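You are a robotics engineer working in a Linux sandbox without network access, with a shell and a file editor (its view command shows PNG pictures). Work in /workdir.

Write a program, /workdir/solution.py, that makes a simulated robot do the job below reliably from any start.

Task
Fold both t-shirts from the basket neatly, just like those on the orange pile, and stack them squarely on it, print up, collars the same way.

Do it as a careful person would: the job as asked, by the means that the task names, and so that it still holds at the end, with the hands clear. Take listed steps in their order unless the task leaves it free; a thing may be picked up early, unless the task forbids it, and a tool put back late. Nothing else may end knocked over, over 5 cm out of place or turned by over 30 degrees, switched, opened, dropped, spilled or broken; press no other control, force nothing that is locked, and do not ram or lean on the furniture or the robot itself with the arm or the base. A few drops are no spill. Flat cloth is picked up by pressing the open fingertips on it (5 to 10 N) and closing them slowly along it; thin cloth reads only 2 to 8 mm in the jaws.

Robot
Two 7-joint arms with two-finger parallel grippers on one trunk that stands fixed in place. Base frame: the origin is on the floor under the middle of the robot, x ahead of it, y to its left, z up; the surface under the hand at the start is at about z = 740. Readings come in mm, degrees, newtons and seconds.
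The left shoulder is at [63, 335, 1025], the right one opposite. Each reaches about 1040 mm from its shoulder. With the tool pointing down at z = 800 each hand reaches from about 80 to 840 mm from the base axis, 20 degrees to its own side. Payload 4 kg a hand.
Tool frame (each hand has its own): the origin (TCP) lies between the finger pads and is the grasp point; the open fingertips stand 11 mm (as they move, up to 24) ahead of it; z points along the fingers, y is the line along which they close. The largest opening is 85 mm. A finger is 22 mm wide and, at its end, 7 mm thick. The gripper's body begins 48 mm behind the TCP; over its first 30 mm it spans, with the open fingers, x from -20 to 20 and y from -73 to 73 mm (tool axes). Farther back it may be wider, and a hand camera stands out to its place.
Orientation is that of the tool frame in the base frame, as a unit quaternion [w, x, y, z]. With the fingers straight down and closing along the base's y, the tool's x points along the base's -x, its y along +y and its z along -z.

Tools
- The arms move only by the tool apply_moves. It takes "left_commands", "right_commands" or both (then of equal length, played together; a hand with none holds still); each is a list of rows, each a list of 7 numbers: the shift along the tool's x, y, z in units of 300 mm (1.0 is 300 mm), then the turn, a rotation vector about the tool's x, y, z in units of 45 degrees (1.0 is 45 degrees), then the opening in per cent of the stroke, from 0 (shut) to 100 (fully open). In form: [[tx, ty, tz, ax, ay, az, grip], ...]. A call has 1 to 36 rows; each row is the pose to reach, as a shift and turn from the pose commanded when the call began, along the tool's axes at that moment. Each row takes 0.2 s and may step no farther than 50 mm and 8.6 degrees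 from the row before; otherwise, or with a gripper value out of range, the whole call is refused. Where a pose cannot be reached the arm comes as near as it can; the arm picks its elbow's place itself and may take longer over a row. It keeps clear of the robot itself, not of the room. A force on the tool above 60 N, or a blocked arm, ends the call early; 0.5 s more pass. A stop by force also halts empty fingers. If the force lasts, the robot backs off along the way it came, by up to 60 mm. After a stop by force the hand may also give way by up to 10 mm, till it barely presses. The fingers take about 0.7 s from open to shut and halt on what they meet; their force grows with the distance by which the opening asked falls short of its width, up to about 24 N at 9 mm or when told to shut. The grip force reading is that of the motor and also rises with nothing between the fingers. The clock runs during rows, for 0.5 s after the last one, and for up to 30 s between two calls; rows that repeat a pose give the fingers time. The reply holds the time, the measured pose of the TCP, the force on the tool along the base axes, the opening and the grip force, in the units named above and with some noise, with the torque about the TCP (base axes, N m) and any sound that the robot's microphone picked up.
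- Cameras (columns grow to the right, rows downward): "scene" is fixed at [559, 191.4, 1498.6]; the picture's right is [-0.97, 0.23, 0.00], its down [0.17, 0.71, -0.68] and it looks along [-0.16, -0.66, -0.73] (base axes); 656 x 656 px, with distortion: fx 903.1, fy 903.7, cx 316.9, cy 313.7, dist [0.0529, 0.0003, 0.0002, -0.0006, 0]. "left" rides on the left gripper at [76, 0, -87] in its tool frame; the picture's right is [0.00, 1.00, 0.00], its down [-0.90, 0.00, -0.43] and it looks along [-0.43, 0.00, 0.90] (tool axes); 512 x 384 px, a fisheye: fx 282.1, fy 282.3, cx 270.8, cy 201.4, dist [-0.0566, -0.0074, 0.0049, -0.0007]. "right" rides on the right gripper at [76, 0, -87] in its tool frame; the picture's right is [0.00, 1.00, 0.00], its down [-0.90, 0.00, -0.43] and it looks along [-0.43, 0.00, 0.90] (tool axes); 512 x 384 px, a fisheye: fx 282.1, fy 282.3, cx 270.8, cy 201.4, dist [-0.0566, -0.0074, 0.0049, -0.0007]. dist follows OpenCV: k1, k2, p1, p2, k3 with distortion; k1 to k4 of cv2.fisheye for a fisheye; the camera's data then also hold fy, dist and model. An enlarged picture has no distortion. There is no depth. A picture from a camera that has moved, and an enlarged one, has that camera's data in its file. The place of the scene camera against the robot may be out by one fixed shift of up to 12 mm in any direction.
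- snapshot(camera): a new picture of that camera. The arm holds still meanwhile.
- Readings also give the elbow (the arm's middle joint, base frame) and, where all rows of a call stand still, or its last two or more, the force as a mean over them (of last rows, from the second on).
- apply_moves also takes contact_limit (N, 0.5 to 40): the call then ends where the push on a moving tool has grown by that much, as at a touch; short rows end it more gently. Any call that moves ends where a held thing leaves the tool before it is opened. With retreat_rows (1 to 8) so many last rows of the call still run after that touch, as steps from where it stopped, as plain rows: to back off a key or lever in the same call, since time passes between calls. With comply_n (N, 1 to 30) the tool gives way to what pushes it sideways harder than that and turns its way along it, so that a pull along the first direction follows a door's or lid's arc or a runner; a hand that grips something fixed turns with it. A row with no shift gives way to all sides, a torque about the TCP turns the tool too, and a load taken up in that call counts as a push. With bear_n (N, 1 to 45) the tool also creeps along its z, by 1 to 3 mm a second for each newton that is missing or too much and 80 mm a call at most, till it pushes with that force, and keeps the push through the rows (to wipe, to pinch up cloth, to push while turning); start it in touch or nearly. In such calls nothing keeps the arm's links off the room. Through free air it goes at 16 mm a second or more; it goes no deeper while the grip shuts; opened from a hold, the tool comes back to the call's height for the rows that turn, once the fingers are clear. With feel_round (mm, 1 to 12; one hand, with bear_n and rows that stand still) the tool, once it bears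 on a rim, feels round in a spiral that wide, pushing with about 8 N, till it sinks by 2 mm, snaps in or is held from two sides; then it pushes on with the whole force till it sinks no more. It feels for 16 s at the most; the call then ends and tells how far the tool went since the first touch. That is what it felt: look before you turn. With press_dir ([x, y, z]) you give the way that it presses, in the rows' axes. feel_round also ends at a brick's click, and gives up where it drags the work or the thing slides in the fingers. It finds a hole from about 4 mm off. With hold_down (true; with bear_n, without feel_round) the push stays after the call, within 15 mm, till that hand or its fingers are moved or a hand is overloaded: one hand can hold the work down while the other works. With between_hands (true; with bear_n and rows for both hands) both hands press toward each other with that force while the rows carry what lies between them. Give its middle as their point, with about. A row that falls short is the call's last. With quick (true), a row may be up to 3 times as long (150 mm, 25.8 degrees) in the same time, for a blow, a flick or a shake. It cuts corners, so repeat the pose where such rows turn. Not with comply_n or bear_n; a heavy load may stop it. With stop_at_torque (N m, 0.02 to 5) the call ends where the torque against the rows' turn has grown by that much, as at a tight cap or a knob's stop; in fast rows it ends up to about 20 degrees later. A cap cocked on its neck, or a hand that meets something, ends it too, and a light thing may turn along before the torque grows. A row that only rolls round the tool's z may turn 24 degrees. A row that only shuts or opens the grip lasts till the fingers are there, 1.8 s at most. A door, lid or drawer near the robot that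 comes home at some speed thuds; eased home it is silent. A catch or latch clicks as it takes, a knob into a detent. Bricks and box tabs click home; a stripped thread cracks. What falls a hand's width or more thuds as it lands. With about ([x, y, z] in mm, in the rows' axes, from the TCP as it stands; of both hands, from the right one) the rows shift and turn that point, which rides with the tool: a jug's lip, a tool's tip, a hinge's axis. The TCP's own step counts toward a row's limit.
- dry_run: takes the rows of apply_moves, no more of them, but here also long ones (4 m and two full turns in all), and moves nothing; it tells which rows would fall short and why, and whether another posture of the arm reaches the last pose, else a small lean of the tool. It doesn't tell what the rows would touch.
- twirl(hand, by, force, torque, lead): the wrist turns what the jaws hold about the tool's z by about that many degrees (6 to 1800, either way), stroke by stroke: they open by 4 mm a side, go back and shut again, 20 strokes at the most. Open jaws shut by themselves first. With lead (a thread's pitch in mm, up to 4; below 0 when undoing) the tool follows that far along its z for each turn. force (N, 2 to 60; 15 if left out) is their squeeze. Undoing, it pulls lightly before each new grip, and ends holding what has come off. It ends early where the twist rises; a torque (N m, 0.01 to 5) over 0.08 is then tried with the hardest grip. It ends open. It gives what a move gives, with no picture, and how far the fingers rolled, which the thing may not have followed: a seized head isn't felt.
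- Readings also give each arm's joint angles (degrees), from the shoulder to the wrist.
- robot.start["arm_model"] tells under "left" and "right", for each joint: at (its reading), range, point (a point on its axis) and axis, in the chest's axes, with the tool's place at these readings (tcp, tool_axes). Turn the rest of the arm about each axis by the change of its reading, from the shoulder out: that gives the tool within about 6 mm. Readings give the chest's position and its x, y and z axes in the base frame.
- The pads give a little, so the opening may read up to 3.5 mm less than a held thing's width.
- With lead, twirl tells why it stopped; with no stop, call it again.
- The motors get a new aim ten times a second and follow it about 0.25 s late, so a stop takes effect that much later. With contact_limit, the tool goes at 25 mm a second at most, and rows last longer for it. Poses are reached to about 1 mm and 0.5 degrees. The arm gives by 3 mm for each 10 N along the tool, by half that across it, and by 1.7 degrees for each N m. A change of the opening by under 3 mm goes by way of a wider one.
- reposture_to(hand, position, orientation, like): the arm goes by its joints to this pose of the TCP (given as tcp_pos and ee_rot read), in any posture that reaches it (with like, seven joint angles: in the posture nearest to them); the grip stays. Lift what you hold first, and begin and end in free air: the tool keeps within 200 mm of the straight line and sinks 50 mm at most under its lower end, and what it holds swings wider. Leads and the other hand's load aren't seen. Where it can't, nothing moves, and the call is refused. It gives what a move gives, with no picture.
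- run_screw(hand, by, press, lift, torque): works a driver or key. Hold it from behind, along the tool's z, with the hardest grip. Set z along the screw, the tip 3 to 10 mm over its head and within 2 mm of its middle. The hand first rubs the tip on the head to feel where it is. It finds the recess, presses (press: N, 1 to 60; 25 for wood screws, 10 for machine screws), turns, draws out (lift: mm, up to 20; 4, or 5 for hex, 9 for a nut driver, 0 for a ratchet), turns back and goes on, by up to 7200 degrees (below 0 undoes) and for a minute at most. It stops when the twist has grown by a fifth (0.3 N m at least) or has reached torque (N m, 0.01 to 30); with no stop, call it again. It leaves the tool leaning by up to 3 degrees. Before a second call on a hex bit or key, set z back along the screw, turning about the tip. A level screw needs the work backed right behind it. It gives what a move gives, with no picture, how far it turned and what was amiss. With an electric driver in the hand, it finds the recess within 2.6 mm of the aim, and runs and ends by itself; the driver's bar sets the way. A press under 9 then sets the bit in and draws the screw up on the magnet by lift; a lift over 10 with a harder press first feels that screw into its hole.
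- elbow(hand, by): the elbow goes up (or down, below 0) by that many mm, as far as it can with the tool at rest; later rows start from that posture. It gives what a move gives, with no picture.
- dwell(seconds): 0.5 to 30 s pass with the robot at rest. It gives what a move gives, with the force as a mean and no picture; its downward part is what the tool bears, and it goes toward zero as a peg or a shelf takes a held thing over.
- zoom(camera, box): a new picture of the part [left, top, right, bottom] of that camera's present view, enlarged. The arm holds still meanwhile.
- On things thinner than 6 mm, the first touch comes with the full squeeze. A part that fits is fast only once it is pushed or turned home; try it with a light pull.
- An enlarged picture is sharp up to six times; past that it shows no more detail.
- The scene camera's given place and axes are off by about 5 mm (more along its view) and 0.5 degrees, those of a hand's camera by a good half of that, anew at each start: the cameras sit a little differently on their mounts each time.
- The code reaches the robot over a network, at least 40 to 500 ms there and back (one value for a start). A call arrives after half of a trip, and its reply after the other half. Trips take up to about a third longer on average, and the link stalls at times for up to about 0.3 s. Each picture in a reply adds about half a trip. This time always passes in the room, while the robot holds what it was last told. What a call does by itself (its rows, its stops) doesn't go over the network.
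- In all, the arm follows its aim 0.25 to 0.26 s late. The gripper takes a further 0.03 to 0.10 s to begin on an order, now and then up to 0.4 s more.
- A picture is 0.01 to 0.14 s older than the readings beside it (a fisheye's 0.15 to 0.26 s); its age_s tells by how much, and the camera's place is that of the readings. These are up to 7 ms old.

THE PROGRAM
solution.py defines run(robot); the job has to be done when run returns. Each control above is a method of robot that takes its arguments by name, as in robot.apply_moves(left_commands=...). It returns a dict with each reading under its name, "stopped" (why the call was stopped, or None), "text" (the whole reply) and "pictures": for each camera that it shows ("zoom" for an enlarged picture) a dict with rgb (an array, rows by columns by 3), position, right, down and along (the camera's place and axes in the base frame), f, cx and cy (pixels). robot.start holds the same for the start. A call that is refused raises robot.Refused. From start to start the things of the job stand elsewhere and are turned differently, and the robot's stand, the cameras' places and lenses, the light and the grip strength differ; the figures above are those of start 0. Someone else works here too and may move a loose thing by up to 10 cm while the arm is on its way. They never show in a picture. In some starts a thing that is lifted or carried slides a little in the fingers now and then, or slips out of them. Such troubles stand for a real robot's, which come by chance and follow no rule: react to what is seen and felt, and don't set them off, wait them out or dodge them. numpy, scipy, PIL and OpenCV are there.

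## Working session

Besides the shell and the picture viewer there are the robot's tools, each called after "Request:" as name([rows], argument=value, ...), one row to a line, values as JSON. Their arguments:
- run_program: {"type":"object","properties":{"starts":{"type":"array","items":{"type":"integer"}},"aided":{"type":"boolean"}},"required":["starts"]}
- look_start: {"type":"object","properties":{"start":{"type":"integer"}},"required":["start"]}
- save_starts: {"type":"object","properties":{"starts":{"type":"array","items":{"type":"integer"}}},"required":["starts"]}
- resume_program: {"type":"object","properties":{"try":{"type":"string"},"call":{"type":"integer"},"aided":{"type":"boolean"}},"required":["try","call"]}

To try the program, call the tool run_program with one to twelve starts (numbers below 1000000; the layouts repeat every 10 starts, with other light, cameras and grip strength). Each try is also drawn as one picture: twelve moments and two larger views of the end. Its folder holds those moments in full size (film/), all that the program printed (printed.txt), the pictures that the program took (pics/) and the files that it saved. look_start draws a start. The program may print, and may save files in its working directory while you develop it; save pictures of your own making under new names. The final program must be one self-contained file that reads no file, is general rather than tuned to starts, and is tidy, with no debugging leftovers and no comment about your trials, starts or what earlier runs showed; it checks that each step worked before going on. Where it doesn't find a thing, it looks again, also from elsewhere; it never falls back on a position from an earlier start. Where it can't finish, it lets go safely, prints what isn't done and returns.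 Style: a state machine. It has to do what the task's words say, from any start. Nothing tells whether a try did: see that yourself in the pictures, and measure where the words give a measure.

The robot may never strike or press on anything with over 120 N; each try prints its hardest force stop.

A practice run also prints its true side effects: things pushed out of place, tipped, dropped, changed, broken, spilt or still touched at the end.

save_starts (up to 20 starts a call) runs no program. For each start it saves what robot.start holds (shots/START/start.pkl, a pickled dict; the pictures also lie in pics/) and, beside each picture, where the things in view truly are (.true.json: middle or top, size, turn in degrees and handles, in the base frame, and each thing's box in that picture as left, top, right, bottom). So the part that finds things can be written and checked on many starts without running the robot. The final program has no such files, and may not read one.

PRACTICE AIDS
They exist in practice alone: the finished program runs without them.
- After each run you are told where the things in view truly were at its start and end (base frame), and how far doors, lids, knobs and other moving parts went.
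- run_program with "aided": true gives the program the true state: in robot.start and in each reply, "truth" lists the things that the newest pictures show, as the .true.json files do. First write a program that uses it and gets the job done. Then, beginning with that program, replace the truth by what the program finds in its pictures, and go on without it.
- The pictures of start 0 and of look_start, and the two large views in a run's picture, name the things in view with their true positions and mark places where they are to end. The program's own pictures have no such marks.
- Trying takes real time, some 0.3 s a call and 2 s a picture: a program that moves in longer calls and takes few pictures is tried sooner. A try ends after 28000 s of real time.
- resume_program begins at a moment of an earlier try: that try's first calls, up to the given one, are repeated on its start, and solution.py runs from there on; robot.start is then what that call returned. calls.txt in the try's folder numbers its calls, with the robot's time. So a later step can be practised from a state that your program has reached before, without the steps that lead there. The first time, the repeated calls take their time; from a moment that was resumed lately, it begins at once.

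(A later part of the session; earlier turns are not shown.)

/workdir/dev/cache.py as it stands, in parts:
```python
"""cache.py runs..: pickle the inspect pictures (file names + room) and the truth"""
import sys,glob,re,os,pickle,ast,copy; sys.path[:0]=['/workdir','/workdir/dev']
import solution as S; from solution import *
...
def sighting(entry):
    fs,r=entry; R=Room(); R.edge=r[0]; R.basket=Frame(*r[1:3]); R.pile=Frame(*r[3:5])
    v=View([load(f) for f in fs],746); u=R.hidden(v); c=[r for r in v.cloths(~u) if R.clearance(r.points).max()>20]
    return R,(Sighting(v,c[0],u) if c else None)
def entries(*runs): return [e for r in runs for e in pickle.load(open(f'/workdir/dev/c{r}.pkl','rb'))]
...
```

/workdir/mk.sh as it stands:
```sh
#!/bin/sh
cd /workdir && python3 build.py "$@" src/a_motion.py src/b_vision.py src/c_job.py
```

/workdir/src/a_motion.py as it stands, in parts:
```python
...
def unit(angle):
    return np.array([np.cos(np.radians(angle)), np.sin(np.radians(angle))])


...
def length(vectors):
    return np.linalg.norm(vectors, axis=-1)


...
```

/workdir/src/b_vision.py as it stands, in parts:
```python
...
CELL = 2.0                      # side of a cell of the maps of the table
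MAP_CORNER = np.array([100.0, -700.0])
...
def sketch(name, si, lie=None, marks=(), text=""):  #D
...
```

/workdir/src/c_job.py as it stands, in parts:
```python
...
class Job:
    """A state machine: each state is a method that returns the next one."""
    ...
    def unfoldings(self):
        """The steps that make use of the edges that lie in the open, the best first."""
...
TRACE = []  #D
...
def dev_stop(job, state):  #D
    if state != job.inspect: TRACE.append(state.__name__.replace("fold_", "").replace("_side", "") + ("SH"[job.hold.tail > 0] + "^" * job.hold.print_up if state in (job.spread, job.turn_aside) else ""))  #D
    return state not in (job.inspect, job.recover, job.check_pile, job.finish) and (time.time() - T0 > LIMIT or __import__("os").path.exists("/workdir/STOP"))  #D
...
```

```bash
cd /workdir && sed -i 's/"^" \* job.hold.print_up/"^" * int(job.hold.print_up)/' src/c_job.py && ./mk.sh && wc -l src/*.py && export OMP_NUM_THREADS=1 OPENBLAS_NUM_THREADS=1; (timeout 560 python3 dev/fake.py 00 10 20 30 40 22 > /tmp/f1.txt 2>&1 & timeout 560 python3 dev/fake.py 50 60 70 80 90 72 > /tmp/f2.txt 2>&1; wait); cat /tmp/f1.txt /tmp/f2.txt | cut -c1-300 | tail -40
```

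```text
  381 src/a_motion.py
  376 src/b_vision.py
  526 src/c_job.py
 1283 total
00 survey fetch spreadH^ first second in_half stack check_pile finish t=260 real=25
10 survey fetch spreadH^ first second in_half stack check_pile finish t=262 real=28
20 survey fetch spreadH^ spreadS first second in_half stack check_pile finish t=295 real=35
30 survey fetch stretch spreadS first second in_half stack check_pile finish t=301 real=32
40 survey fetch spreadH^ first second in_half stack check_pile finish t=261 real=25
22 survey fetch spreadH (spreadS^) turn_asideS^ spreadH^ first second in_half stack check_pile finish t=340 real=42
50 survey fetch stretch spreadS first second in_half stack check_pile finish t=307 real=33
60 survey fetch spreadH^ first second in_half stack check_pile finish t=260 real=26
70 survey fetch spreadH^ first second in_half stack check_pile finish t=259 real=24
80 survey fetch spreadH^ first second in_half stack check_pile finish t=262 real=25
90 survey fetch spreadH^ first second in_half stack check_pile finish t=256 real=29
72 survey fetch spreadH (spreadS^) turn_asideS^ spreadH^ first second in_half stack check_pile finish t=344 real=33
```

```bash
cd /workdir && cat > dev/t7.py <<'EOF'
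"""t7.py part nparts runs..: what the planner does with each cached sighting"""
import sys; sys.path[:0]=['/workdir/dev']
from cache import *
os.chdir('/tmp'); k,n=int(sys.argv[1]),int(sys.argv[2]); os.makedirs('/tmp/t7',exist_ok=True)
class Got(Exception): pass
class Stub:
    def travel(s,g): pass
    def pinch(s,g,p): raise Got(g,p)
for i,e in enumerate(entries(*sys.argv[3:])):
    if i%n!=k: continue
    R,si=sighting(e)
    if not si: continue
    old=S.Arms; S.Arms=lambda *a:Stub(); J=Job(None); S.Arms=old
    J.room=R; J.sighting=si; J.step=J.seen_at=0; S.TRACE[:]=['']; L=[]; S.log=lambda *a:L.append(a); names=[]; g={}
    for st in J.unfoldings():
        names.append(st.__name__[:4]+('SH'[J.hold.tail>0]+'^'*int(J.hold.print_up) if st in (J.spread,J.turn_aside) else ''))
        if st==J.draw_out: break
        try: st()
        except OutOfReach: pass
        except Got as x: g,p=x.args; break
    hard=[a[1] for a in L if a[0]=='  plan']
    im=sketch(None,si)
    for h,gr in g.items():
        px=lambda q:tuple(int(v) for v in ((q-MAP_CORNER)/CELL)[::-1]-[70,30]); cv2.line(im,px(gr.spot),px(gr.spot+gr.width*unit(gr.out)),(255,0,0) if h=='left' else (0,255,0),4)
    im=im[15:435,100:500].copy(); cv2.putText(im,' '.join(names[-2:]),(2,412),0,1.2,(0,255,255),2); cv2.putText(im,'%d %s %s'%(i,hard[-1:] ,[int(length(q[0,4:6])) for q in p.values()] if g else ''),(2,30),0,1.1,(255,255,255),2)
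    cv2.imwrite(f'/tmp/t7/{i:03d}.png',cv2.resize(im,(160,168),interpolation=cv2.INTER_AREA))
EOF
cat > dev/t7.sh <<'EOF'
rm -rf /tmp/t7; export OMP_NUM_THREADS=1 OPENBLAS_NUM_THREADS=1; cd /workdir
python3 dev/t7.py 0 2 "$@" & python3 dev/t7.py 1 2 "$@"; wait
python3 -c "
import cv2,glob,numpy as np
ims=[cv2.imread(f) for f in sorted(glob.glob('/tmp/t7/*.png'))]
while len(ims)%12: ims.append(ims[0]*0)
cv2.imwrite('view/a.png',np.vstack([np.hstack(ims[i:i+12]) for i in range(0,len(ims),12)]))"
EOF
time sh dev/t7.sh 017 018
```

```text
real	2m55.178s
user	5m35.064s
sys	0m0.949s
```

View /workdir/view/a.png

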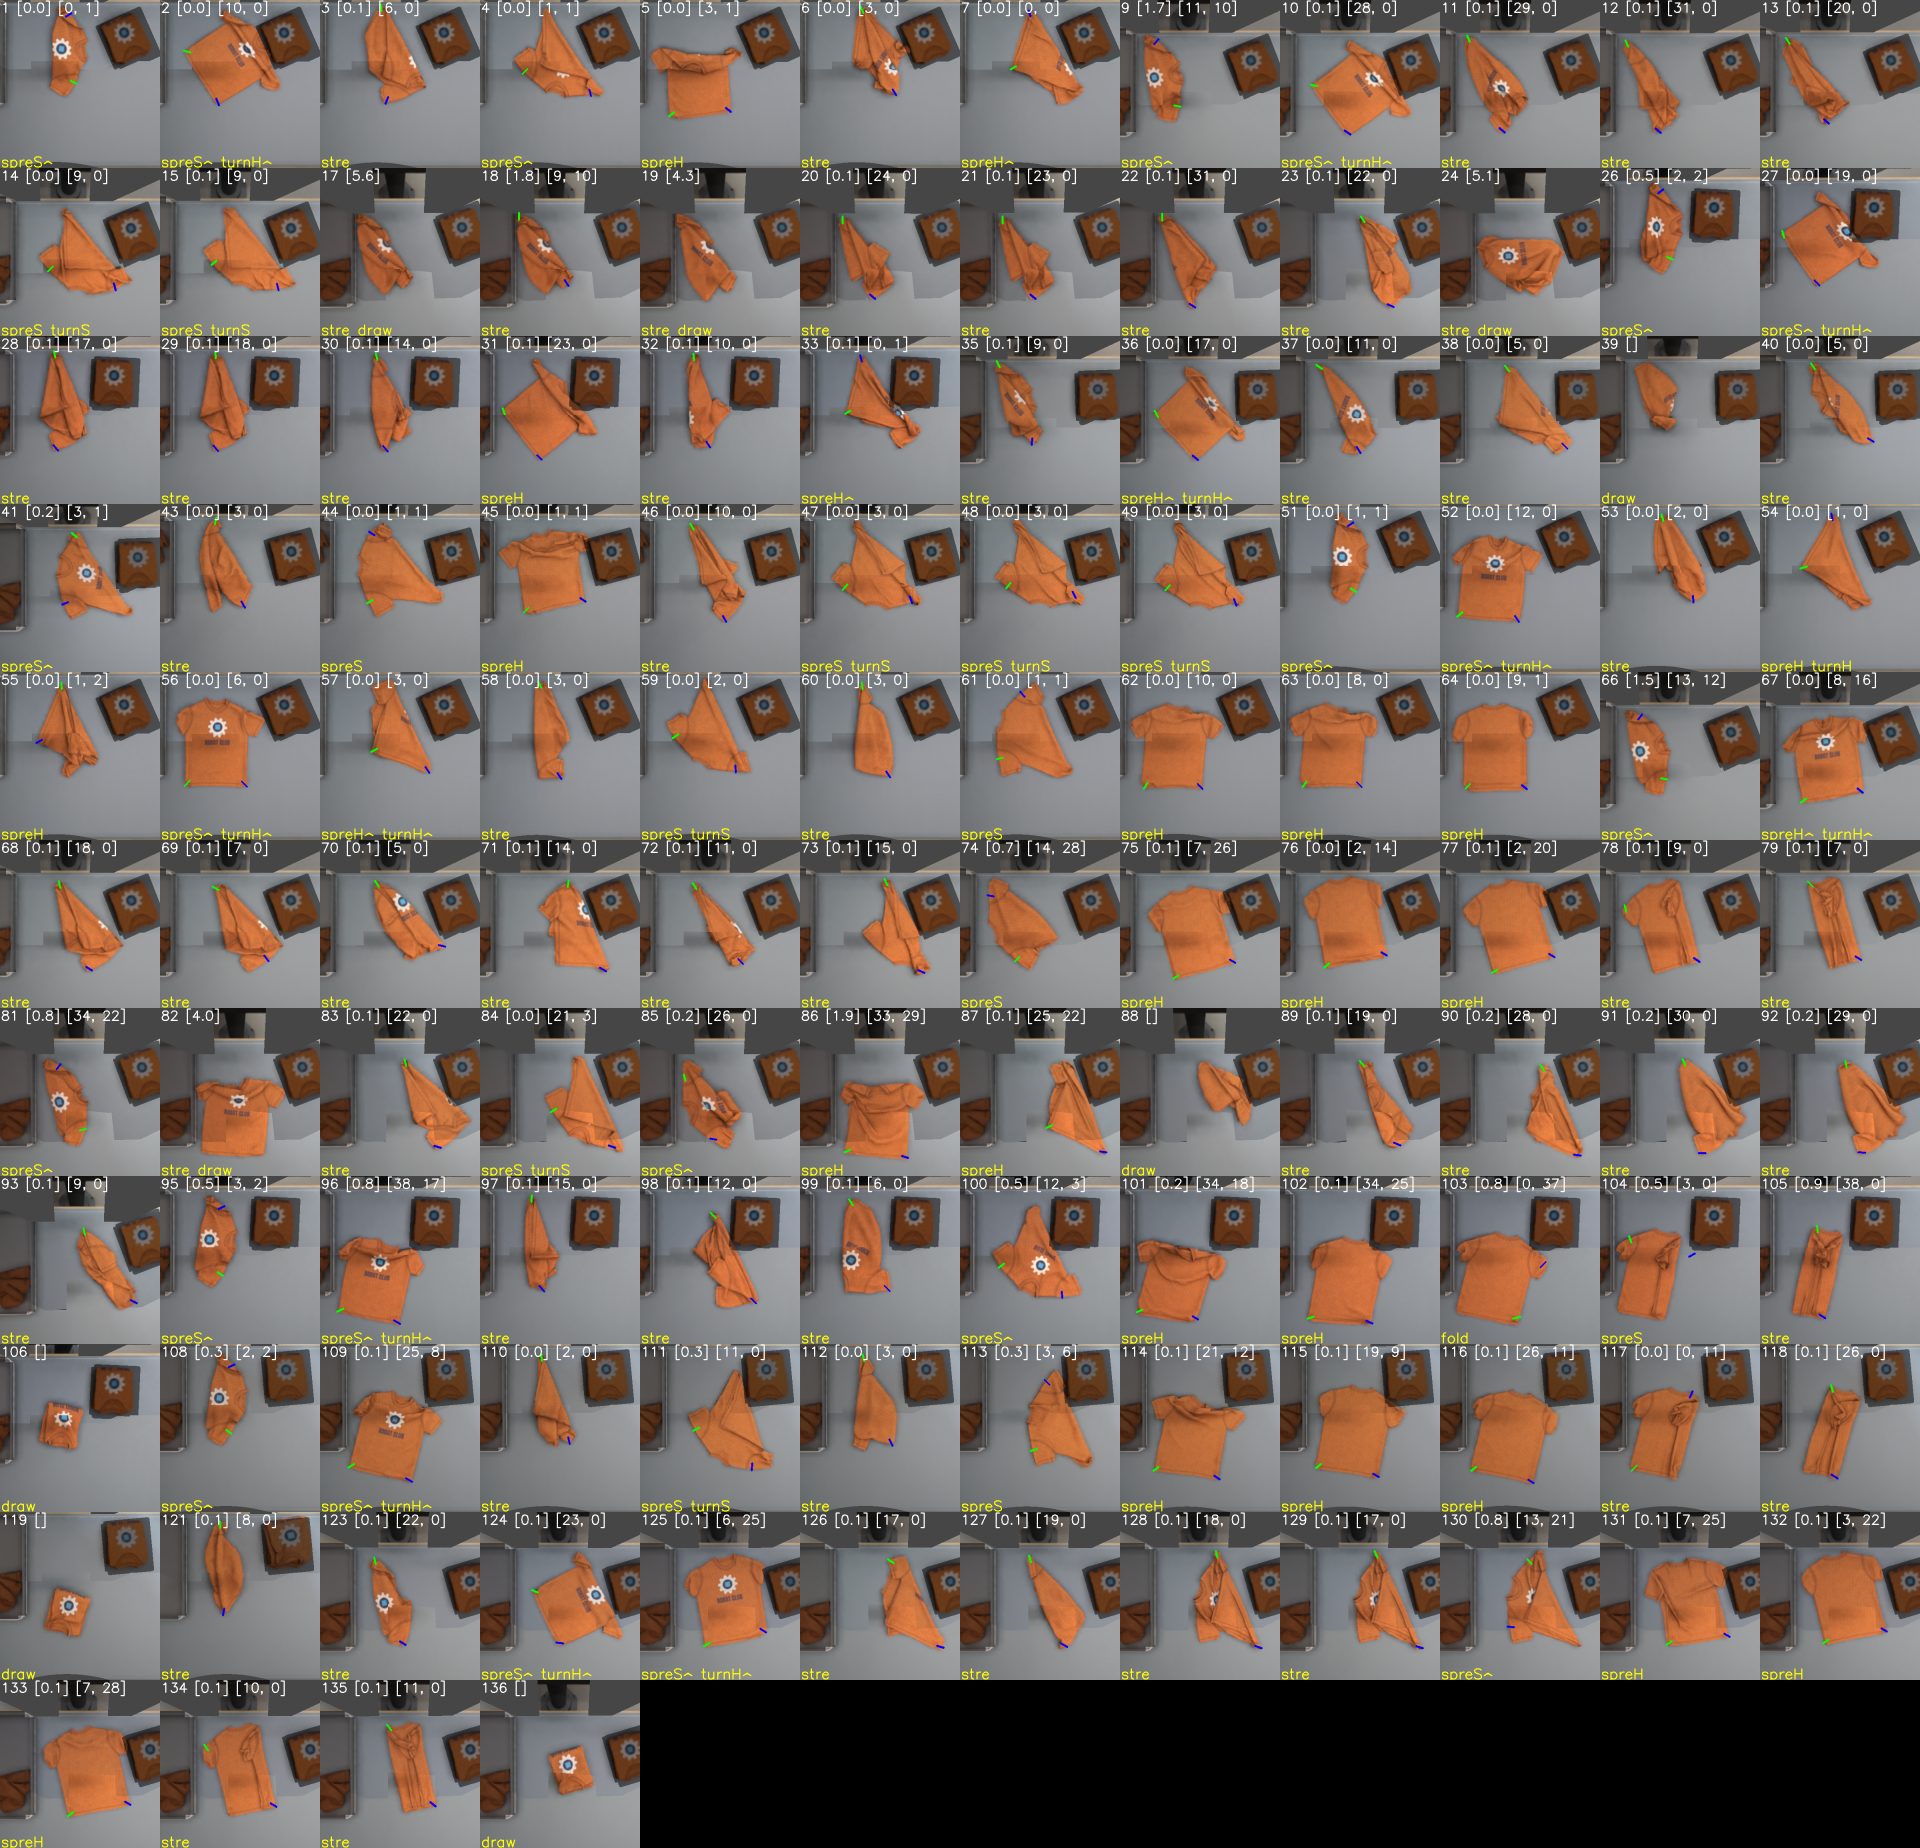

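```bash
cd /workdir && ls && wc -l src/*.py && cat src/c_job.py
```

```text
build.py
dev
mk.sh
pics
runs
shots
solution.py
src
src_ctx2
src_ctx3
start0
view
  381 src/a_motion.py
  376 src/b_vision.py
  526 src/c_job.py
 1283 total
# ---------------------------------------------------------------- the job

SHIRTS = 2
MOST_STEPS = 220
LONG_ENOUGH = 400.0             # a shirt drawn out this long has two corners for its ends
MOST_CROSSING = 24.0            # how far the line between the hands may be turned past straight ahead
LOOSE, ONE_SIDE, STRIP, BUNDLE, LIFTED, PLACED = range(6)       # how far the work on a shirt has come


def nearest_yaw(yaw, wanted):
    return yaw + wrap(wanted - yaw, 180)


def swing_round(grips, frame, hang, z):
    """Poses that lift two grips to z and bring them side by side to `hang`, across and along in a frame."""
    span = grips["left"].spot - grips["right"].spot
    middle = grips["right"].spot + span / 2
    first, last = (wrap(angle - 90) + 90 for angle in (heading(span), heading(frame.way(hang[0], 0))))
    paths = {hand: [] for hand in grips}
    for height, way, share in ((0.2, 0.0, 0.0), (0.5, 0.2, 0.5), (1.0, 0.6, 0.9), (1.0, 1.0, 1.0)):
        centre = middle + way * (frame.world([0, hang[1]]) - middle)
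        half = unit(first + share * (last - first)) * ((1 - way) * length(span) / 2 + way * hang[0])
        for hand, grip in grips.items():
            yaw = grip.shut()[3]
            turn = nearest_yaw(yaw + last - first, hang[2]) - yaw
            paths[hand].append(pose(centre + SIDE[hand] * half, TABLE + height * (z - TABLE), yaw + share * turn))
    return paths


class Job:
    """A state machine: each state is a method that returns the next one."""

    def __init__(self, robot):
        self.robot = robot
        self.room = Room()
        self.arms = Arms(robot, self.room)
        self.stacked = 0
        self.stage = LOOSE
        self.last = None        # the last step that pinched the shirt
        self.held = []          # where the hands last had the shirt, or missed it
        self.tails = []         # the edge that hung lowest each time it was laid out
        self.misses = self.vain_looks = self.retakes = 0
        self.choices = iter(())
        self.sighting = self.shirt = self.hold = None

    def run(self):
        state = self.survey
        for self.step in range(MOST_STEPS):  #D
            log(f"== {self.step} {state.__name__} t={self.arms.reply['time_s']:.0f} real={time.time() - T0:.0f}")  #D
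            if dev_stop(self, state): return  #D
            try: state = state()  #D
            except OutOfReach: TRACE[-1] = f"({TRACE[-1]})"; state = next(self.choices, self.look_again)  #D
            except (Setback, self.robot.Refused) as trouble: log("SETBACK", trouble); TRACE.append(f"!{trouble}"); state = self.recover  #D
            if state is None: return  #D
        for steps_left in range(MOST_STEPS, 0, -1):
            try:
                state = state() if steps_left > 3 else self.finish()
            except OutOfReach:
                state = next(self.choices, self.look_again)
            except (Setback, self.robot.Refused):
                state = self.recover
            if state is None:
                return

    # ------------------------------------------------------------ helpers

    def look_down(self, hand, xy, z=1090.0, lean=15.0):
        """Takes a picture with the hand's camera over a point."""
        goal = pose(np.array(xy) - [45, 0], z + 50 * self.vain_looks, 0, (lean, 0), OPEN)
        self.arms.travel({hand: ease({hand: [goal]}, self.room)[0][hand][0]})
        return self.picture(hand)

    def picture(self, hand):
        return dev_truth(self.robot.snapshot(camera=hand))["pictures"][hand]  #D
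        return self.robot.snapshot(camera=hand)["pictures"][hand]

    def glance(self, frame, edge, z):
        """Finds an edge near its expected place, past the cloth that both hands hold. Gives its frame, or None."""
        view = View([self.picture(hand) for hand in HANDS], z)
        for region in view.cloths():
            sighting = Sighting(view, region, ~view.seen)
            found = sighting.refine(frame, edge)
            log("  glance", sighting.share(found, edge, 11), frame.local(found.world(edge[:, :2].mean(0))) - edge[:, :2].mean(0), found.angle - frame.angle); sketch(f"g{self.step:02d}.png", sighting, None, found.world(edge[::2, :2]), "glance")  #D
            if sighting.share(found, edge, 11) > 0.6 and length((found.world(edge[:, :2]) - frame.world(edge[:, :2])).mean(0)) < 35:
                return found
        return None

    def park(self, *hands):
        places = {"left": 430.0, "right": max(-380.0, self.room.wall() + 200)}
        self.arms.travel({hand: pose((430, places[hand]), 1050, 0, (10, 0), OPEN) for hand in hands})

    def take(self, step, plans):
        """Pinches by the first plan that is easy for the arms, else by the least hard one.

        A plan is the grips, the paths that follow and a note. Gives the eased paths and that note.
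        """
        tried = []
        for grips, paths, note in itertools.islice(plans, 8):
            paths, worst = fit_paths({hand: [grip.stance(grip.shut(), grip.width, grip.floor), *paths[hand]]
                                      for hand, grip in grips.items()}, self.room)
            hardness = worst + max(0, *(length(path[0, 4:6]) - 34 for path in paths.values())) / 6
            log("  plan", round(hardness, 1), round(worst, 1), note, {h: (g.spot.round(), round(g.out), paths[h][0, 3:6].round()) for h, g in grips.items()})  #D
            tried.append((hardness, grips, paths, note))
            if hardness < 1:
                break
        if not any(plan[0] < 3 for plan in tried):
            raise OutOfReach()
        _, grips, paths, note = min(tried, key=lambda plan: plan[0])
        if self.sighting: sketch(f"s{self.seen_at:02d}.png", self.sighting, self.shirt, [g.spot for g in grips.values()], f"{self.step} {TRACE[-1]}")  #D
        self.held, self.misses = [grip.spot for grip in grips.values()], self.misses + 1
        self.park(*(hand for hand in HANDS if hand not in grips))
        self.arms.pinch(grips, paths)
        self.last, self.misses, self.vain_looks = step, 0, 0
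        return {hand: path[1:] for hand, path in paths.items()}, note

    def carry(self, paths, part=slice(None), **options):
        self.arms.follow({hand: path[part] for hand, path in paths.items()}, **options)
        self.arms.check_hold(paths)

    def let_go(self, ways, width=40.0):
        self.held = [self.arms.aim[hand][:2] for hand in ways]
        self.arms.release(ways, width)
        return self.inspect

    def edge_grip(self, hand, edge, way, width=36.0, floor=TABLE):
        """A grip just inside an edge that faces `way`, deeper after a miss.

        It is turned as far as it takes to keep the fingers clear, and level where the hand must lean to reach.
        """
        width += 10 * min(self.misses, 2)
        middle = edge - (width / 2 - 6) * unit(way)
        reach = middle - SHOULDER[hand][:2]
        lean = unit(heading(reach)) * max(0, length(reach) - 695) / 5.5

        def cost(turn):
            knuckles = middle + np.outer([-1, 1], unit(way + turn)) * (width / 2 + 15)
            clear = min(self.room.gap(np.c_[knuckles, [TABLE + 40] * 2]).min(), 32)
            return abs(turn) / 6 - clear + 2 * max(0, abs(lean @ unit(way + turn)) - 6)

        out = way + min(range(-90, 91, 5), key=cost)
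        return Grip(middle - width / 2 * unit(out), out, width, floor)

    def tip_grip(self, hand, region, tip, floor=TABLE):
        return self.edge_grip(hand, tip, region.pointing(tip), 38, floor)

    def drag_plan(self, hand, grip, centre, height, angles):
        """Hangs the shirt from one grip and lays it down the lane, toward the robot."""
        needs = [(0, -25, 30, 6), (60, 20, 25, 10), (-60, 20, 25, 10), (110, 150, 20, 25), (-110, 150, 20, 25),
                 (130, 330, 20, 25), (-130, 330, 20, 25), (0, 500, 80, 20)]
        handles = [("right", (0, 0)), ("left", (0, 470)), (hand, (0, 0)), (hand, (0, 490))]
        frame = self.room.places(needs, handles, angles)[0][1]
        first, top = grip.shut(90), TABLE + height
        yaw = nearest_yaw(first[3], frame.angle + 90)
        over = (grip.spot + centre) / 2
        path = [first, pose(over, TABLE + 300, first[3]), pose(centre, top, first[3]),
                pose(frame.world([0, 440]), top - 15, yaw), pose(frame.world([0, 510]), TABLE + 490, yaw),
                pose(frame.world([0, 470]), TABLE + 400, yaw), pose(frame.world([0, 80]), TABLE + 50, yaw),
                pose(frame.origin, TABLE + 18, yaw, frame.way(0, 15))]
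        return {hand: grip}, {hand: path}, frame

    # ------------------------------------------------------------ states that look

    def survey(self):
        """Finds the basket, the pile and the table's edge."""
        arms, room = self.arms, self.room
        arms.follow({"left": [np.r_[420, 250, 1080, arms.aim["left"][3:6], OPEN]],
                     "right": [np.r_[max(arms.aim["right"][0], 380), -300, 1080, arms.aim["right"][3:6], OPEN]]})
        for shift in np.array([(0, 0), (-100, -80), (80, 100)]):
            arms.travel({"left": pose(shift + (460, 270), 1180, 0, (18, 0), OPEN),
                         "right": pose(shift + (500, -120), 1190, 0, (20, 0), OPEN)})
            lane = [self.picture("right")]
            room.see_basket(lane)
            if room.basket is not None and room.see_pile([self.picture("left")]):
                room.see_edge(lane)
                return self.inspect
        print("The basket or the pile was not found.")
        return None

    def look_again(self):
        """Nothing was found that can be done: looks once more, from higher up."""
        self.vain_looks += 1
        return self.survey if self.vain_looks < 3 else self.finish

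    def inspect(self):
        """Looks over the table and picks the step that suits the shirt as it lies."""
        room = self.room
        if self.arms.aim["right"][1] > room.lane() + 40:
            self.park("right")
        room.see_pile([self.look_down("left", room.pile.origin + [20, 0])])
        pictures = [self.look_down("right", (room.edge + x, room.lane()), lean=lean) for x, lean in ((150, 14), (430, 22))]
        room.see_basket(pictures)
        view = View([*pictures, self.look_down("left", (room.edge + 430, room.lane() + 310), lean=22)], TABLE + 6)
        unknown = room.hidden(view)
        cloths = [region for region in view.cloths(~unknown) if room.clearance(region.points).max() > 20]
        if not cloths:
            self.sighting = None  #D
            self.choices = iter([self.check_pile if self.stage >= LIFTED else self.fetch])
        else:
            self.sighting = Sighting(view, cloths[0], unknown)
            sketch(f"s{self.step:02d}.png", self.sighting, None, [], f"{self.step}"); self.seen_at = self.step  #D
            self.choices = itertools.chain(self.foldings(), self.unfoldings())
        return next(self.choices)

    def foldings(self):
        """The step that follows the folds begun, if the shirt has the shape that they should give it."""
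        sighting = self.sighting
        if self.misses > 2:
            return
        if self.stage >= BUNDLE and 26000 < sighting.region.area < 52000:
            yield self.stack
        if self.stage >= STRIP:
            frame, size = fit_box(sighting.outline, self.shirt.angle)
            straight = np.mean(np.abs(box_distance(frame.local(sighting.outline), size)) < 10)
            log("  strip", frame, size, straight)  #D
            if straight > 0.8 and abs(size[0] - 2 * CREASE) < 22 and abs(size[1] - SHIRT_LENGTH) < 30:
                self.shirt = Frame(frame.world([0, -size[1] / 2]), frame.angle)
                yield self.fold_in_half
        if self.stage >= ONE_SIDE:
            self.shirt = sighting.refine(self.shirt, ONE_SIDE_FOLDED)
            log("  one side", self.shirt, sighting.share(self.shirt, ONE_SIDE_FOLDED, 11))  #D
            if sighting.share(self.shirt, ONE_SIDE_FOLDED, 11) > 0.75:
                yield self.fold_second_side

    def unfoldings(self):
        """The steps that make use of the edges that lie in the open, the best first."""
        sighting, share = self.sighting, self.sighting.share
        self.stage = LOOSE
        if self.misses > 2:
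            yield self.draw_out
        hem = sighting.hem()
        tops = [(sighting.match(edge), edge) for edge in (np.vstack([SHOULDERS, sleeve]) for sleeve in SLEEVES)]
        top, top_edge = max(tops, key=lambda entry: share(*entry))
        self.shirt = max((sighting.refine(frame, FLAT) for frame in (hem, top) if frame), key=lambda frame: share(frame, FLAT))
        body, sleeves = share(self.shirt, BODY), min(share(self.shirt, sleeve, 14) for sleeve in SLEEVES)
        log("  hem", hem, "top", top, share(top, top_edge), "body", body, "sleeves", sleeves, "long", length(np.diff(sighting.ends(), axis=0)))  #D
        leeway = 0.04 * min(len(self.tails), 5)
        if body > 0.92 - leeway and sleeves > 0.7 - 2 * leeway and abs(wrap(self.shirt.angle - 180)) < 45:
            if not sighting.shows_print(self.shirt.world([0, 260]), 90):
                yield self.fold_first_side

        holds = []
        if hem and not (self.last == self.spread and self.tails[-1] == SHIRT_LENGTH):
            holds.append(sighting.hold_by_hem(hem))
        if share(top, top_edge) > 0.775 or body > 0.75:
            holds.append(sighting.hold_by_shoulders(self.shirt if body > 0.75 else top))
        log("  holds", holds)  #D
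        for self.hold in holds:
            yield self.spread
        if self.last != self.turn_aside:
            for self.hold in holds:
                yield self.turn_aside
        if self.last != self.stretch and length(np.subtract(*sighting.ends())) > LONG_ENOUGH:
            yield self.stretch
        yield self.draw_out

    # ------------------------------------------------------------ states that unfold

    def fetch(self):
        """Takes a shirt out of the basket by a part that sticks out."""
        room = self.room
        pictures = [self.look_down("right", room.basket.world([-70, along])) for along in (110, -110)]
        room.see_basket(pictures)
        cloths = View(pictures, TABLE + 12).cloths(room.from_basket(MAP) < 0)
        if not cloths:
            return self.look_again

        def remoteness(points):
            return length(points - room.basket.origin) / 600 + sum(length(points - spot) < 60 for spot in self.held)

        cloth = min(cloths, key=lambda region: remoteness(region.centre))
        self.stage, self.tails, self.last = LOOSE, [], None
        return self.drag(self.fetch, (self.drag_plan("right", self.tip_grip("right", cloth, tip, TABLE + 4), cloth.centre, 580, (0, 10))
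                                      for tip in cloth.tips(remoteness)))

    def draw_out(self):
        """Hangs the shirt from the tip farthest from the last hold; its lowest point is then a corner."""
< truncated lines 295-297 >
...ullness(points):
            apart = np.min([length(points - spot) for spot in self.held or [region.centre]], axis=0)
            return (self.sighting.unknown(points) < 8) + (self.room.clearance(points) < 10) - apart / 800

        return self.drag(self.draw_out, (self.drag_plan(hand, self.tip_grip(hand, region, tip), region.centre, 540, (10, 20, 30))
                                         for tip in region.tips(dullness)
                                         for hand in sorted(HANDS, key=lambda hand: length(tip - SHOULDER[hand][:2]))))

    def drag(self, step, plans):
        paths, frame = self.take(step, plans)
        self.carry(paths, step=46)
        return self.let_go({hand: frame.way(0, -1) for hand in paths})

    def stretch(self):
        """Holds the shirt taut by two opposite corners and lays it down with only that one crease."""
        ends = [(end, self.sighting.region.pointing(end)) for end in self.sighting.ends()]
        return self.lay_sideways(self.stretch, ends, 250, 320, (105, 110, 115))

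    def turn_aside(self):
        """Lays the open edge along the lane, where the hands can change ends and so turn the shirt over."""
        return self.lay_sideways(self.turn_aside, self.hold.places, 165 if self.hold.tail == 0 else 143, 260, (90, 95))

    def lay_sideways(self, step, places, widest, drop, angles):
        """Hangs the shirt from two places, draws them apart till it is taut and lays it down toward the left."""
        needs = [(side * across, along, clear, slack) for side in (1, -1) for across, along, clear, slack in
                 ((widest + 10, 0, 25, 8), (215, 20, 40, 15), (110, 15, 20, 15), (40, 50, 10, 30), (180, -200, 15, 20), (150, -drop, 40, 15))]
        handles = [("left", (widest - 15, 0)), ("right", (15 - widest, 0)), ("left", (widest - 50, -200)), ("right", (50, -270))]
        frame = self.room.places(needs, handles, angles)[0][1]
        places = sorted(places, key=lambda place: -place[0] @ unit(70))
        grips = {hand: self.edge_grip(hand, *place) for hand, place in zip(HANDS, places)}
        half = length(grips["left"].spot - grips["right"].spot) / 2 - 5
        paths = swing_round(grips, frame, (half, 120 - drop, frame.angle), TABLE + 380)
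        for hand, path in paths.items():
            path += [pose(frame.world([SIDE[hand] * half, along]), TABLE + z, path[-1][3])
                     for along, z in ((-drop, drop), (-50, 50), (0, 18))]
            for step_pose in path[1:]:
                step_pose[4:6] = frame.way(-SIDE[hand] * 10, 0)
        paths, _ = self.take(step, [(grips, paths, frame)])
        self.carry(paths, slice(4), step=46)

        apart = {hand: np.r_[frame.way(SIDE[hand], 0), np.zeros(5)] for hand in HANDS}
        self.carry({hand: [path[3] + (widest - half) * apart[hand]] for hand, path in paths.items()}, step=3, contact_limit=3)
        gained = length(self.arms.aim["left"][:2] - self.arms.aim["right"][:2]) / 2 - 4 - half
        log("  stretched", half, gained)  #D
        self.carry(ease({hand: path[4:] + gained * apart[hand] for hand, path in paths.items()}, self.room)[0])
        return self.let_go({hand: apart[hand][:2] for hand in HANDS})

    def spread(self):
        """Hangs the shirt from an open edge and lays it flat, print down and collar toward the robot."""
        hold, tail = self.hold, self.hold.tail
        grips = {hand: self.edge_grip(hand, *place, 33) for hand, place in zip(HANDS, hold.places[::-1 if hold.print_up else 1])}
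        span = grips["left"].spot - grips["right"].spot
        log("  span", heading(span), length(span))  #D
        if abs(wrap(heading(span) - 90)) > 90 + MOST_CROSSING:
            raise OutOfReach()
        half = min(length(span) / 2 + 6, 160 if tail == 0 else 139)
        drop, way = abs(hold.along - tail), np.sign(hold.along - tail)

        def plan(frame):
            paths = swing_round(grips, frame, (half, tail + way * 40, frame.angle + 90), TABLE + drop + 80)
            for hand, path in paths.items():
                side, yaw = SIDE[hand], path[-1][3]
                path += [pose(frame.world([side * half, tail + way * gone]), TABLE + z, yaw - side * way * toe, frame.way(-side * 10, -way * back))
                         for gone, z, toe, back in ((-30, drop + 35, 0, 0), (10, drop - 25, 0, 0), (drop - 50, 50, 15, 15), (drop, 17, 25, 25))]
            return grips, paths, frame

        needs = [(side * across, along, clear, slack) for side in (1, -1) for across, along, clear, slack in
                 ((160, 0, 20, 8), (185, 45, 25, 8), (160, 150, 15, 8), (197, 244, 8, 12), (240, 324, 10, 14),
                  (178, 350, 34, 4), (205, 390, 20, 12), (110, 405, 15, 12), (55, SHIRT_LENGTH, 25, 8))]
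        handles = [(hand, (side * across, along)) for hand, side in SIDE.items()
                   for across, along in ((130, 36), (172, 350), (-172, 330), (-130, 130))]
        places = self.room.places(needs, handles, range(165, 201, 5))
        places.sort(key=lambda place: place[0] + ((place[1].angle - 180) / 15)**2)
        paths, frame = self.take(self.spread, (plan(frame) for _, frame in places[:3]))
        self.tails.append(tail)
        self.carry(paths, slice(5))
        self.carry(paths, slice(5, None))
        return self.let_go({hand: frame.way(0, way) for hand in HANDS})

    # ------------------------------------------------------------ states that fold

    def fold_first_side(self):
        self.stage = ONE_SIDE
        return self.fold_side("left")

    def fold_second_side(self):
        self.stage = STRIP
        return self.fold_side("right")

    def fold_side(self, own):
        """Folds one side over the back, one hand on its sleeve and one on its hem corner."""
        frame, region, side = self.shirt, self.sighting.region, SIDE[own]
        normal, outward, down = frame.way(*SLEEVE_NORMAL * [side, 1]), frame.way(side, 0), frame.way(0, -1)
        top, to_cuff = frame.world(SLEEVE_TOP * [side, 1]), unit(heading(normal) - side * 90)
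        spare = (region.edge_near(top - 18 * normal + 35 * to_cuff, to_cuff, 35) - top) @ to_cuff - 24
        hem = frame.local(region.edge_near(frame.world([side * 125, 0]), down))[1]
        corner = region.edge_near(frame.world([side * HALF_WIDTH, hem + 42]), outward)

        def plan(hands, farther):
            sleeve = region.edge_near(top + farther * to_cuff, normal, 14)
            grips, paths = {hands[0]: self.edge_grip(hands[0], sleeve, heading(normal)),
                            hands[1]: self.edge_grip(hands[1], corner, heading(frame.way(side, 0.25)), 38)}, {}
            for hand, slack, lean in zip(hands, (20, 16), (35, 25)):
                first = grips[hand].shut(12)
                across, along = frame.local(first[:2])
                turn = wrap(2 * (frame.angle - grips[hand].out) - side * 90) - side * 90
                goal = frame.world([side * (2 * CREASE + slack) - across, along])
                last = pose(goal, TABLE + 20, first[3] + turn, lean * unit(grips[hand].out + turn))
                paths[hand] = arc(first, last, 0.8 * (side * across - CREASE) - 6)
            return grips, paths, {hand: unit(2 * frame.angle - grip.out) for hand, grip in grips.items()}

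        paths, ways = self.take(self.fold_side, (plan(hands, share * max(spare, 0))
                                                 for hands in ((own, OTHER[own]), (OTHER[own], own)) for share in (1, 0.5, 0)))
        self.carry(paths)
        return self.let_go(ways)

    def fold_in_half(self):
        """Draws the strip within easy reach and lays its collar end on its hem, which turns the print up."""
        strip = self.shirt

        def plan(drag):
            frame, grips, paths = Frame(strip.world([0, drag]), strip.angle), {}, {}
            for hand, side in SIDE.items():
                inward, yaw = strip.way(-side * 15, 0), strip.angle + 90
                grips[hand] = Grip(strip.world([side * 62, 390]), strip.angle, 44, lean=inward)
                drawn = pose(frame.world([side * 63, 388]), TABLE + 30, yaw, inward)
                last = pose(frame.world([side * 63, 36]), TABLE + 24, yaw, inward + strip.way(0, 30))
                paths[hand] = [pose(strip.world([side * 63, 396]), TABLE + 25, yaw, inward), drawn, *arc(drawn, last, 110, 8)]
            return grips, paths, frame

        farthest = np.clip(strip.origin[0] - max(690, self.room.edge + 360), 15, 220)
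        paths, frame = self.take(self.fold_in_half, map(plan, np.linspace(farthest, 15, 6)))
        self.stage = BUNDLE
        self.carry(paths, slice(7))
        shift = (self.glance(frame, HEM_END, TABLE + 6) or frame).world([0, 25]) - frame.world([0, 25])
        for path in paths.values():
            path[7:, :2] += np.outer((0.7, 1, 1), shift)
        self.carry(ease({hand: path[6:] for hand, path in paths.items()}, self.room, "fixed")[0], slice(1, None))
        return self.let_go({hand: strip.way(0, -1) for hand in HANDS}, 50)

    # ------------------------------------------------------------ states that stack

    def stack(self):
        """Hangs the folded shirt from its open end and lays it on the pile, fold first."""
        room = self.room
        self.park("right")
        if not room.see_pile([self.look_down("left", room.pile.origin + [20, 0])]):
            return self.look_again
        view = View([self.look_down("left", self.sighting.region.centre + [20, 0], 1060)], TABLE + 14)
        cloths = view.cloths(~room.hidden(view))
        found = cloths and find_folded(view, cloths[0])
        log("  bundle", found, found and box_distance(found[0].local(cloths[0].outline), FOLDED_SIZE).max())  #D
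        if not found or box_distance(found[0].local(cloths[0].outline), FOLDED_SIZE).max() > 28:
            return next(self.choices)
        bundle, size, _ = found
        hang, carried = size[1] - 48, room.pile_top + size[1] + 15
        source, target = Frame(bundle.world([0, -size[1] / 2]), bundle.angle), Frame(room.pile.world([0, 10 - size[1] / 2]), room.pile.angle)

        def lay(frame, top):
            return [(frame, 15, carried, 0), (frame, 15, top + hang + 10, 0), (frame, 32, top + hang - 15, 0),
                    (frame, 0.62 * hang, top + 0.62 * hang, 10), (frame, hang - 15, top + 50, 20), (frame, hang, top + 20, 30)]

        def poses(steps):
            return {hand: [pose(frame.world([-side * 53, along]), z, frame.angle + 90, frame.way(side * 15, -back))
                           for frame, along, z, back in steps] for hand, side in SIDE.items()}

        grips = {hand: Grip(source.world([-side * 51, hang]), source.angle, 56, lean=source.way(side * 15, 0)) for hand, side in SIDE.items()}
        lift = [(source, hang - 20, TABLE + 80, 0), (source, hang - 90, TABLE + 160, 0), (source, 20, carried, 0)]
        paths, _ = self.take(self.stack, [(grips, poses(lift + lay(target, room.pile_top)), target)])
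        self.stage = LIFTED
        self.carry(paths, slice(3))
        self.carry(paths, slice(3, 4))
        pile = Frame(room.pile.world([0, FOLDED_SIZE[1] / 2 - SHIRT_LENGTH]), room.pile.angle)
        if self.glance(pile, COLLAR_END, room.pile_top) is None and self.retakes < 2:
            self.retakes += 1
            back = poses(lay(source, TABLE))
            for hand, path in back.items():
                for step_pose in path:
                    step_pose[3] = paths[hand][0, 3]
            self.carry(ease(back, room)[0], step=30)
            return self.let_go({hand: source.way(0, 1) for hand in HANDS}, 60)
        self.carry(paths, slice(4, None), step=30)
        self.stage = PLACED
        self.let_go({hand: target.way(0, 1) for hand in HANDS}, 60)
        return self.check_pile

    def check_pile(self):
        room = self.room
        self.park("right")
        self.look_down("left", room.pile.origin + [20, 0]); self.robot.zoom(camera="left", box=[150, 30, 390, 270])  #D
        if not room.see_pile_grown([self.look_down("left", room.pile.origin + [20, 0])]):
            self.retakes += 1
            return self.take_off if self.retakes < 8 else self.finish
        if self.stage == PLACED:
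            self.stacked += 1
            room.pile_top += FOLDED_HEIGHT
        self.stage = LOOSE
        return self.inspect if self.stacked < SHIRTS else self.finish

    def take_off(self):
        """Draws a badly laid shirt off the pile, reaching no deeper than it takes to get hold of it."""
        pile = self.room.pile
        self.sighting = None  #D
        grip = Grip(pile.world([0, -30]), pile.angle, 60, self.room.pile_top + max(3, 19 - 8 * self.misses), push=0)
        return self.drag(self.take_off, [self.drag_plan("left", grip, pile.origin, 540, (10, 20, 30))])

    # ------------------------------------------------------------ states that let go

    def recover(self):
        self.empty_hands()
        return self.survey if self.room.edge is None else self.inspect

    def finish(self):
        self.empty_hands()
        if self.room.edge is not None:
            self.park("right", "left")

    def empty_hands(self):
        """Lays down what the hands still hold, over the free lane, and lifts them clear."""
        arms, room = self.arms, self.room
        holding = [hand for hand in HANDS if arms.holds(hand)]
        for hand in set(HANDS) - set(holding):
            here = arms.aim[hand]
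            arms.follow({hand: [np.r_[here[:2], max(here[2], HOVER), here[3:6], opening] for opening in (max(here[6], 20), OPEN)]})
        if holding:
            if min(arms.aim[hand][2] for hand in holding) > TABLE + 100:
                self.park(*set(HANDS) - set(holding))
                shift = np.array([room.edge + 280, room.lane()]) - np.mean([arms.aim[hand][:2] for hand in holding], axis=0)
                arms.follow(ease({hand: [pose(arms.aim[hand][:2] + shift, z, arms.aim[hand][3]) for z in (arms.aim[hand][2], TABLE + 60)]
                                  for hand in holding}, room)[0])
            arms.release({hand: unit(arms.aim[hand][3] + 90) for hand in holding}, 30)


def run(robot):
    job = Job(robot)
    job.run()
    print(" ".join(TRACE), f"t={job.arms.reply['time_s']:.0f} real={time.time() - T0:.0f}")  #D
    if job.stacked < SHIRTS:
        print(f"Not done: {SHIRTS - job.stacked} of {SHIRTS} shirts are not folded and stacked.")
TRACE = []  #D
def dev_truth(r):  #D
    for t in r.get("truth", []):  #D
        if "shirt" in t["name"]: print(r.get("time_s"), t, file=open("truth.txt", "a"))  #D
    return r  #D
def dev_stop(job, state):  #D
    if state != job.inspect: TRACE.append(state.__name__.replace("fold_", "").replace("_side", "") + ("SH"[job.hold.tail > 0] + "^" * int(job.hold.print_up) if state in (job.spread, job.turn_aside) else ""))  #D
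    return state not in (job.inspect, job.recover, job.check_pile, job.finish) and (time.time() - T0 > LIMIT or __import__("os").path.exists("/workdir/STOP"))  #D
LIMIT = 2600  #D
```

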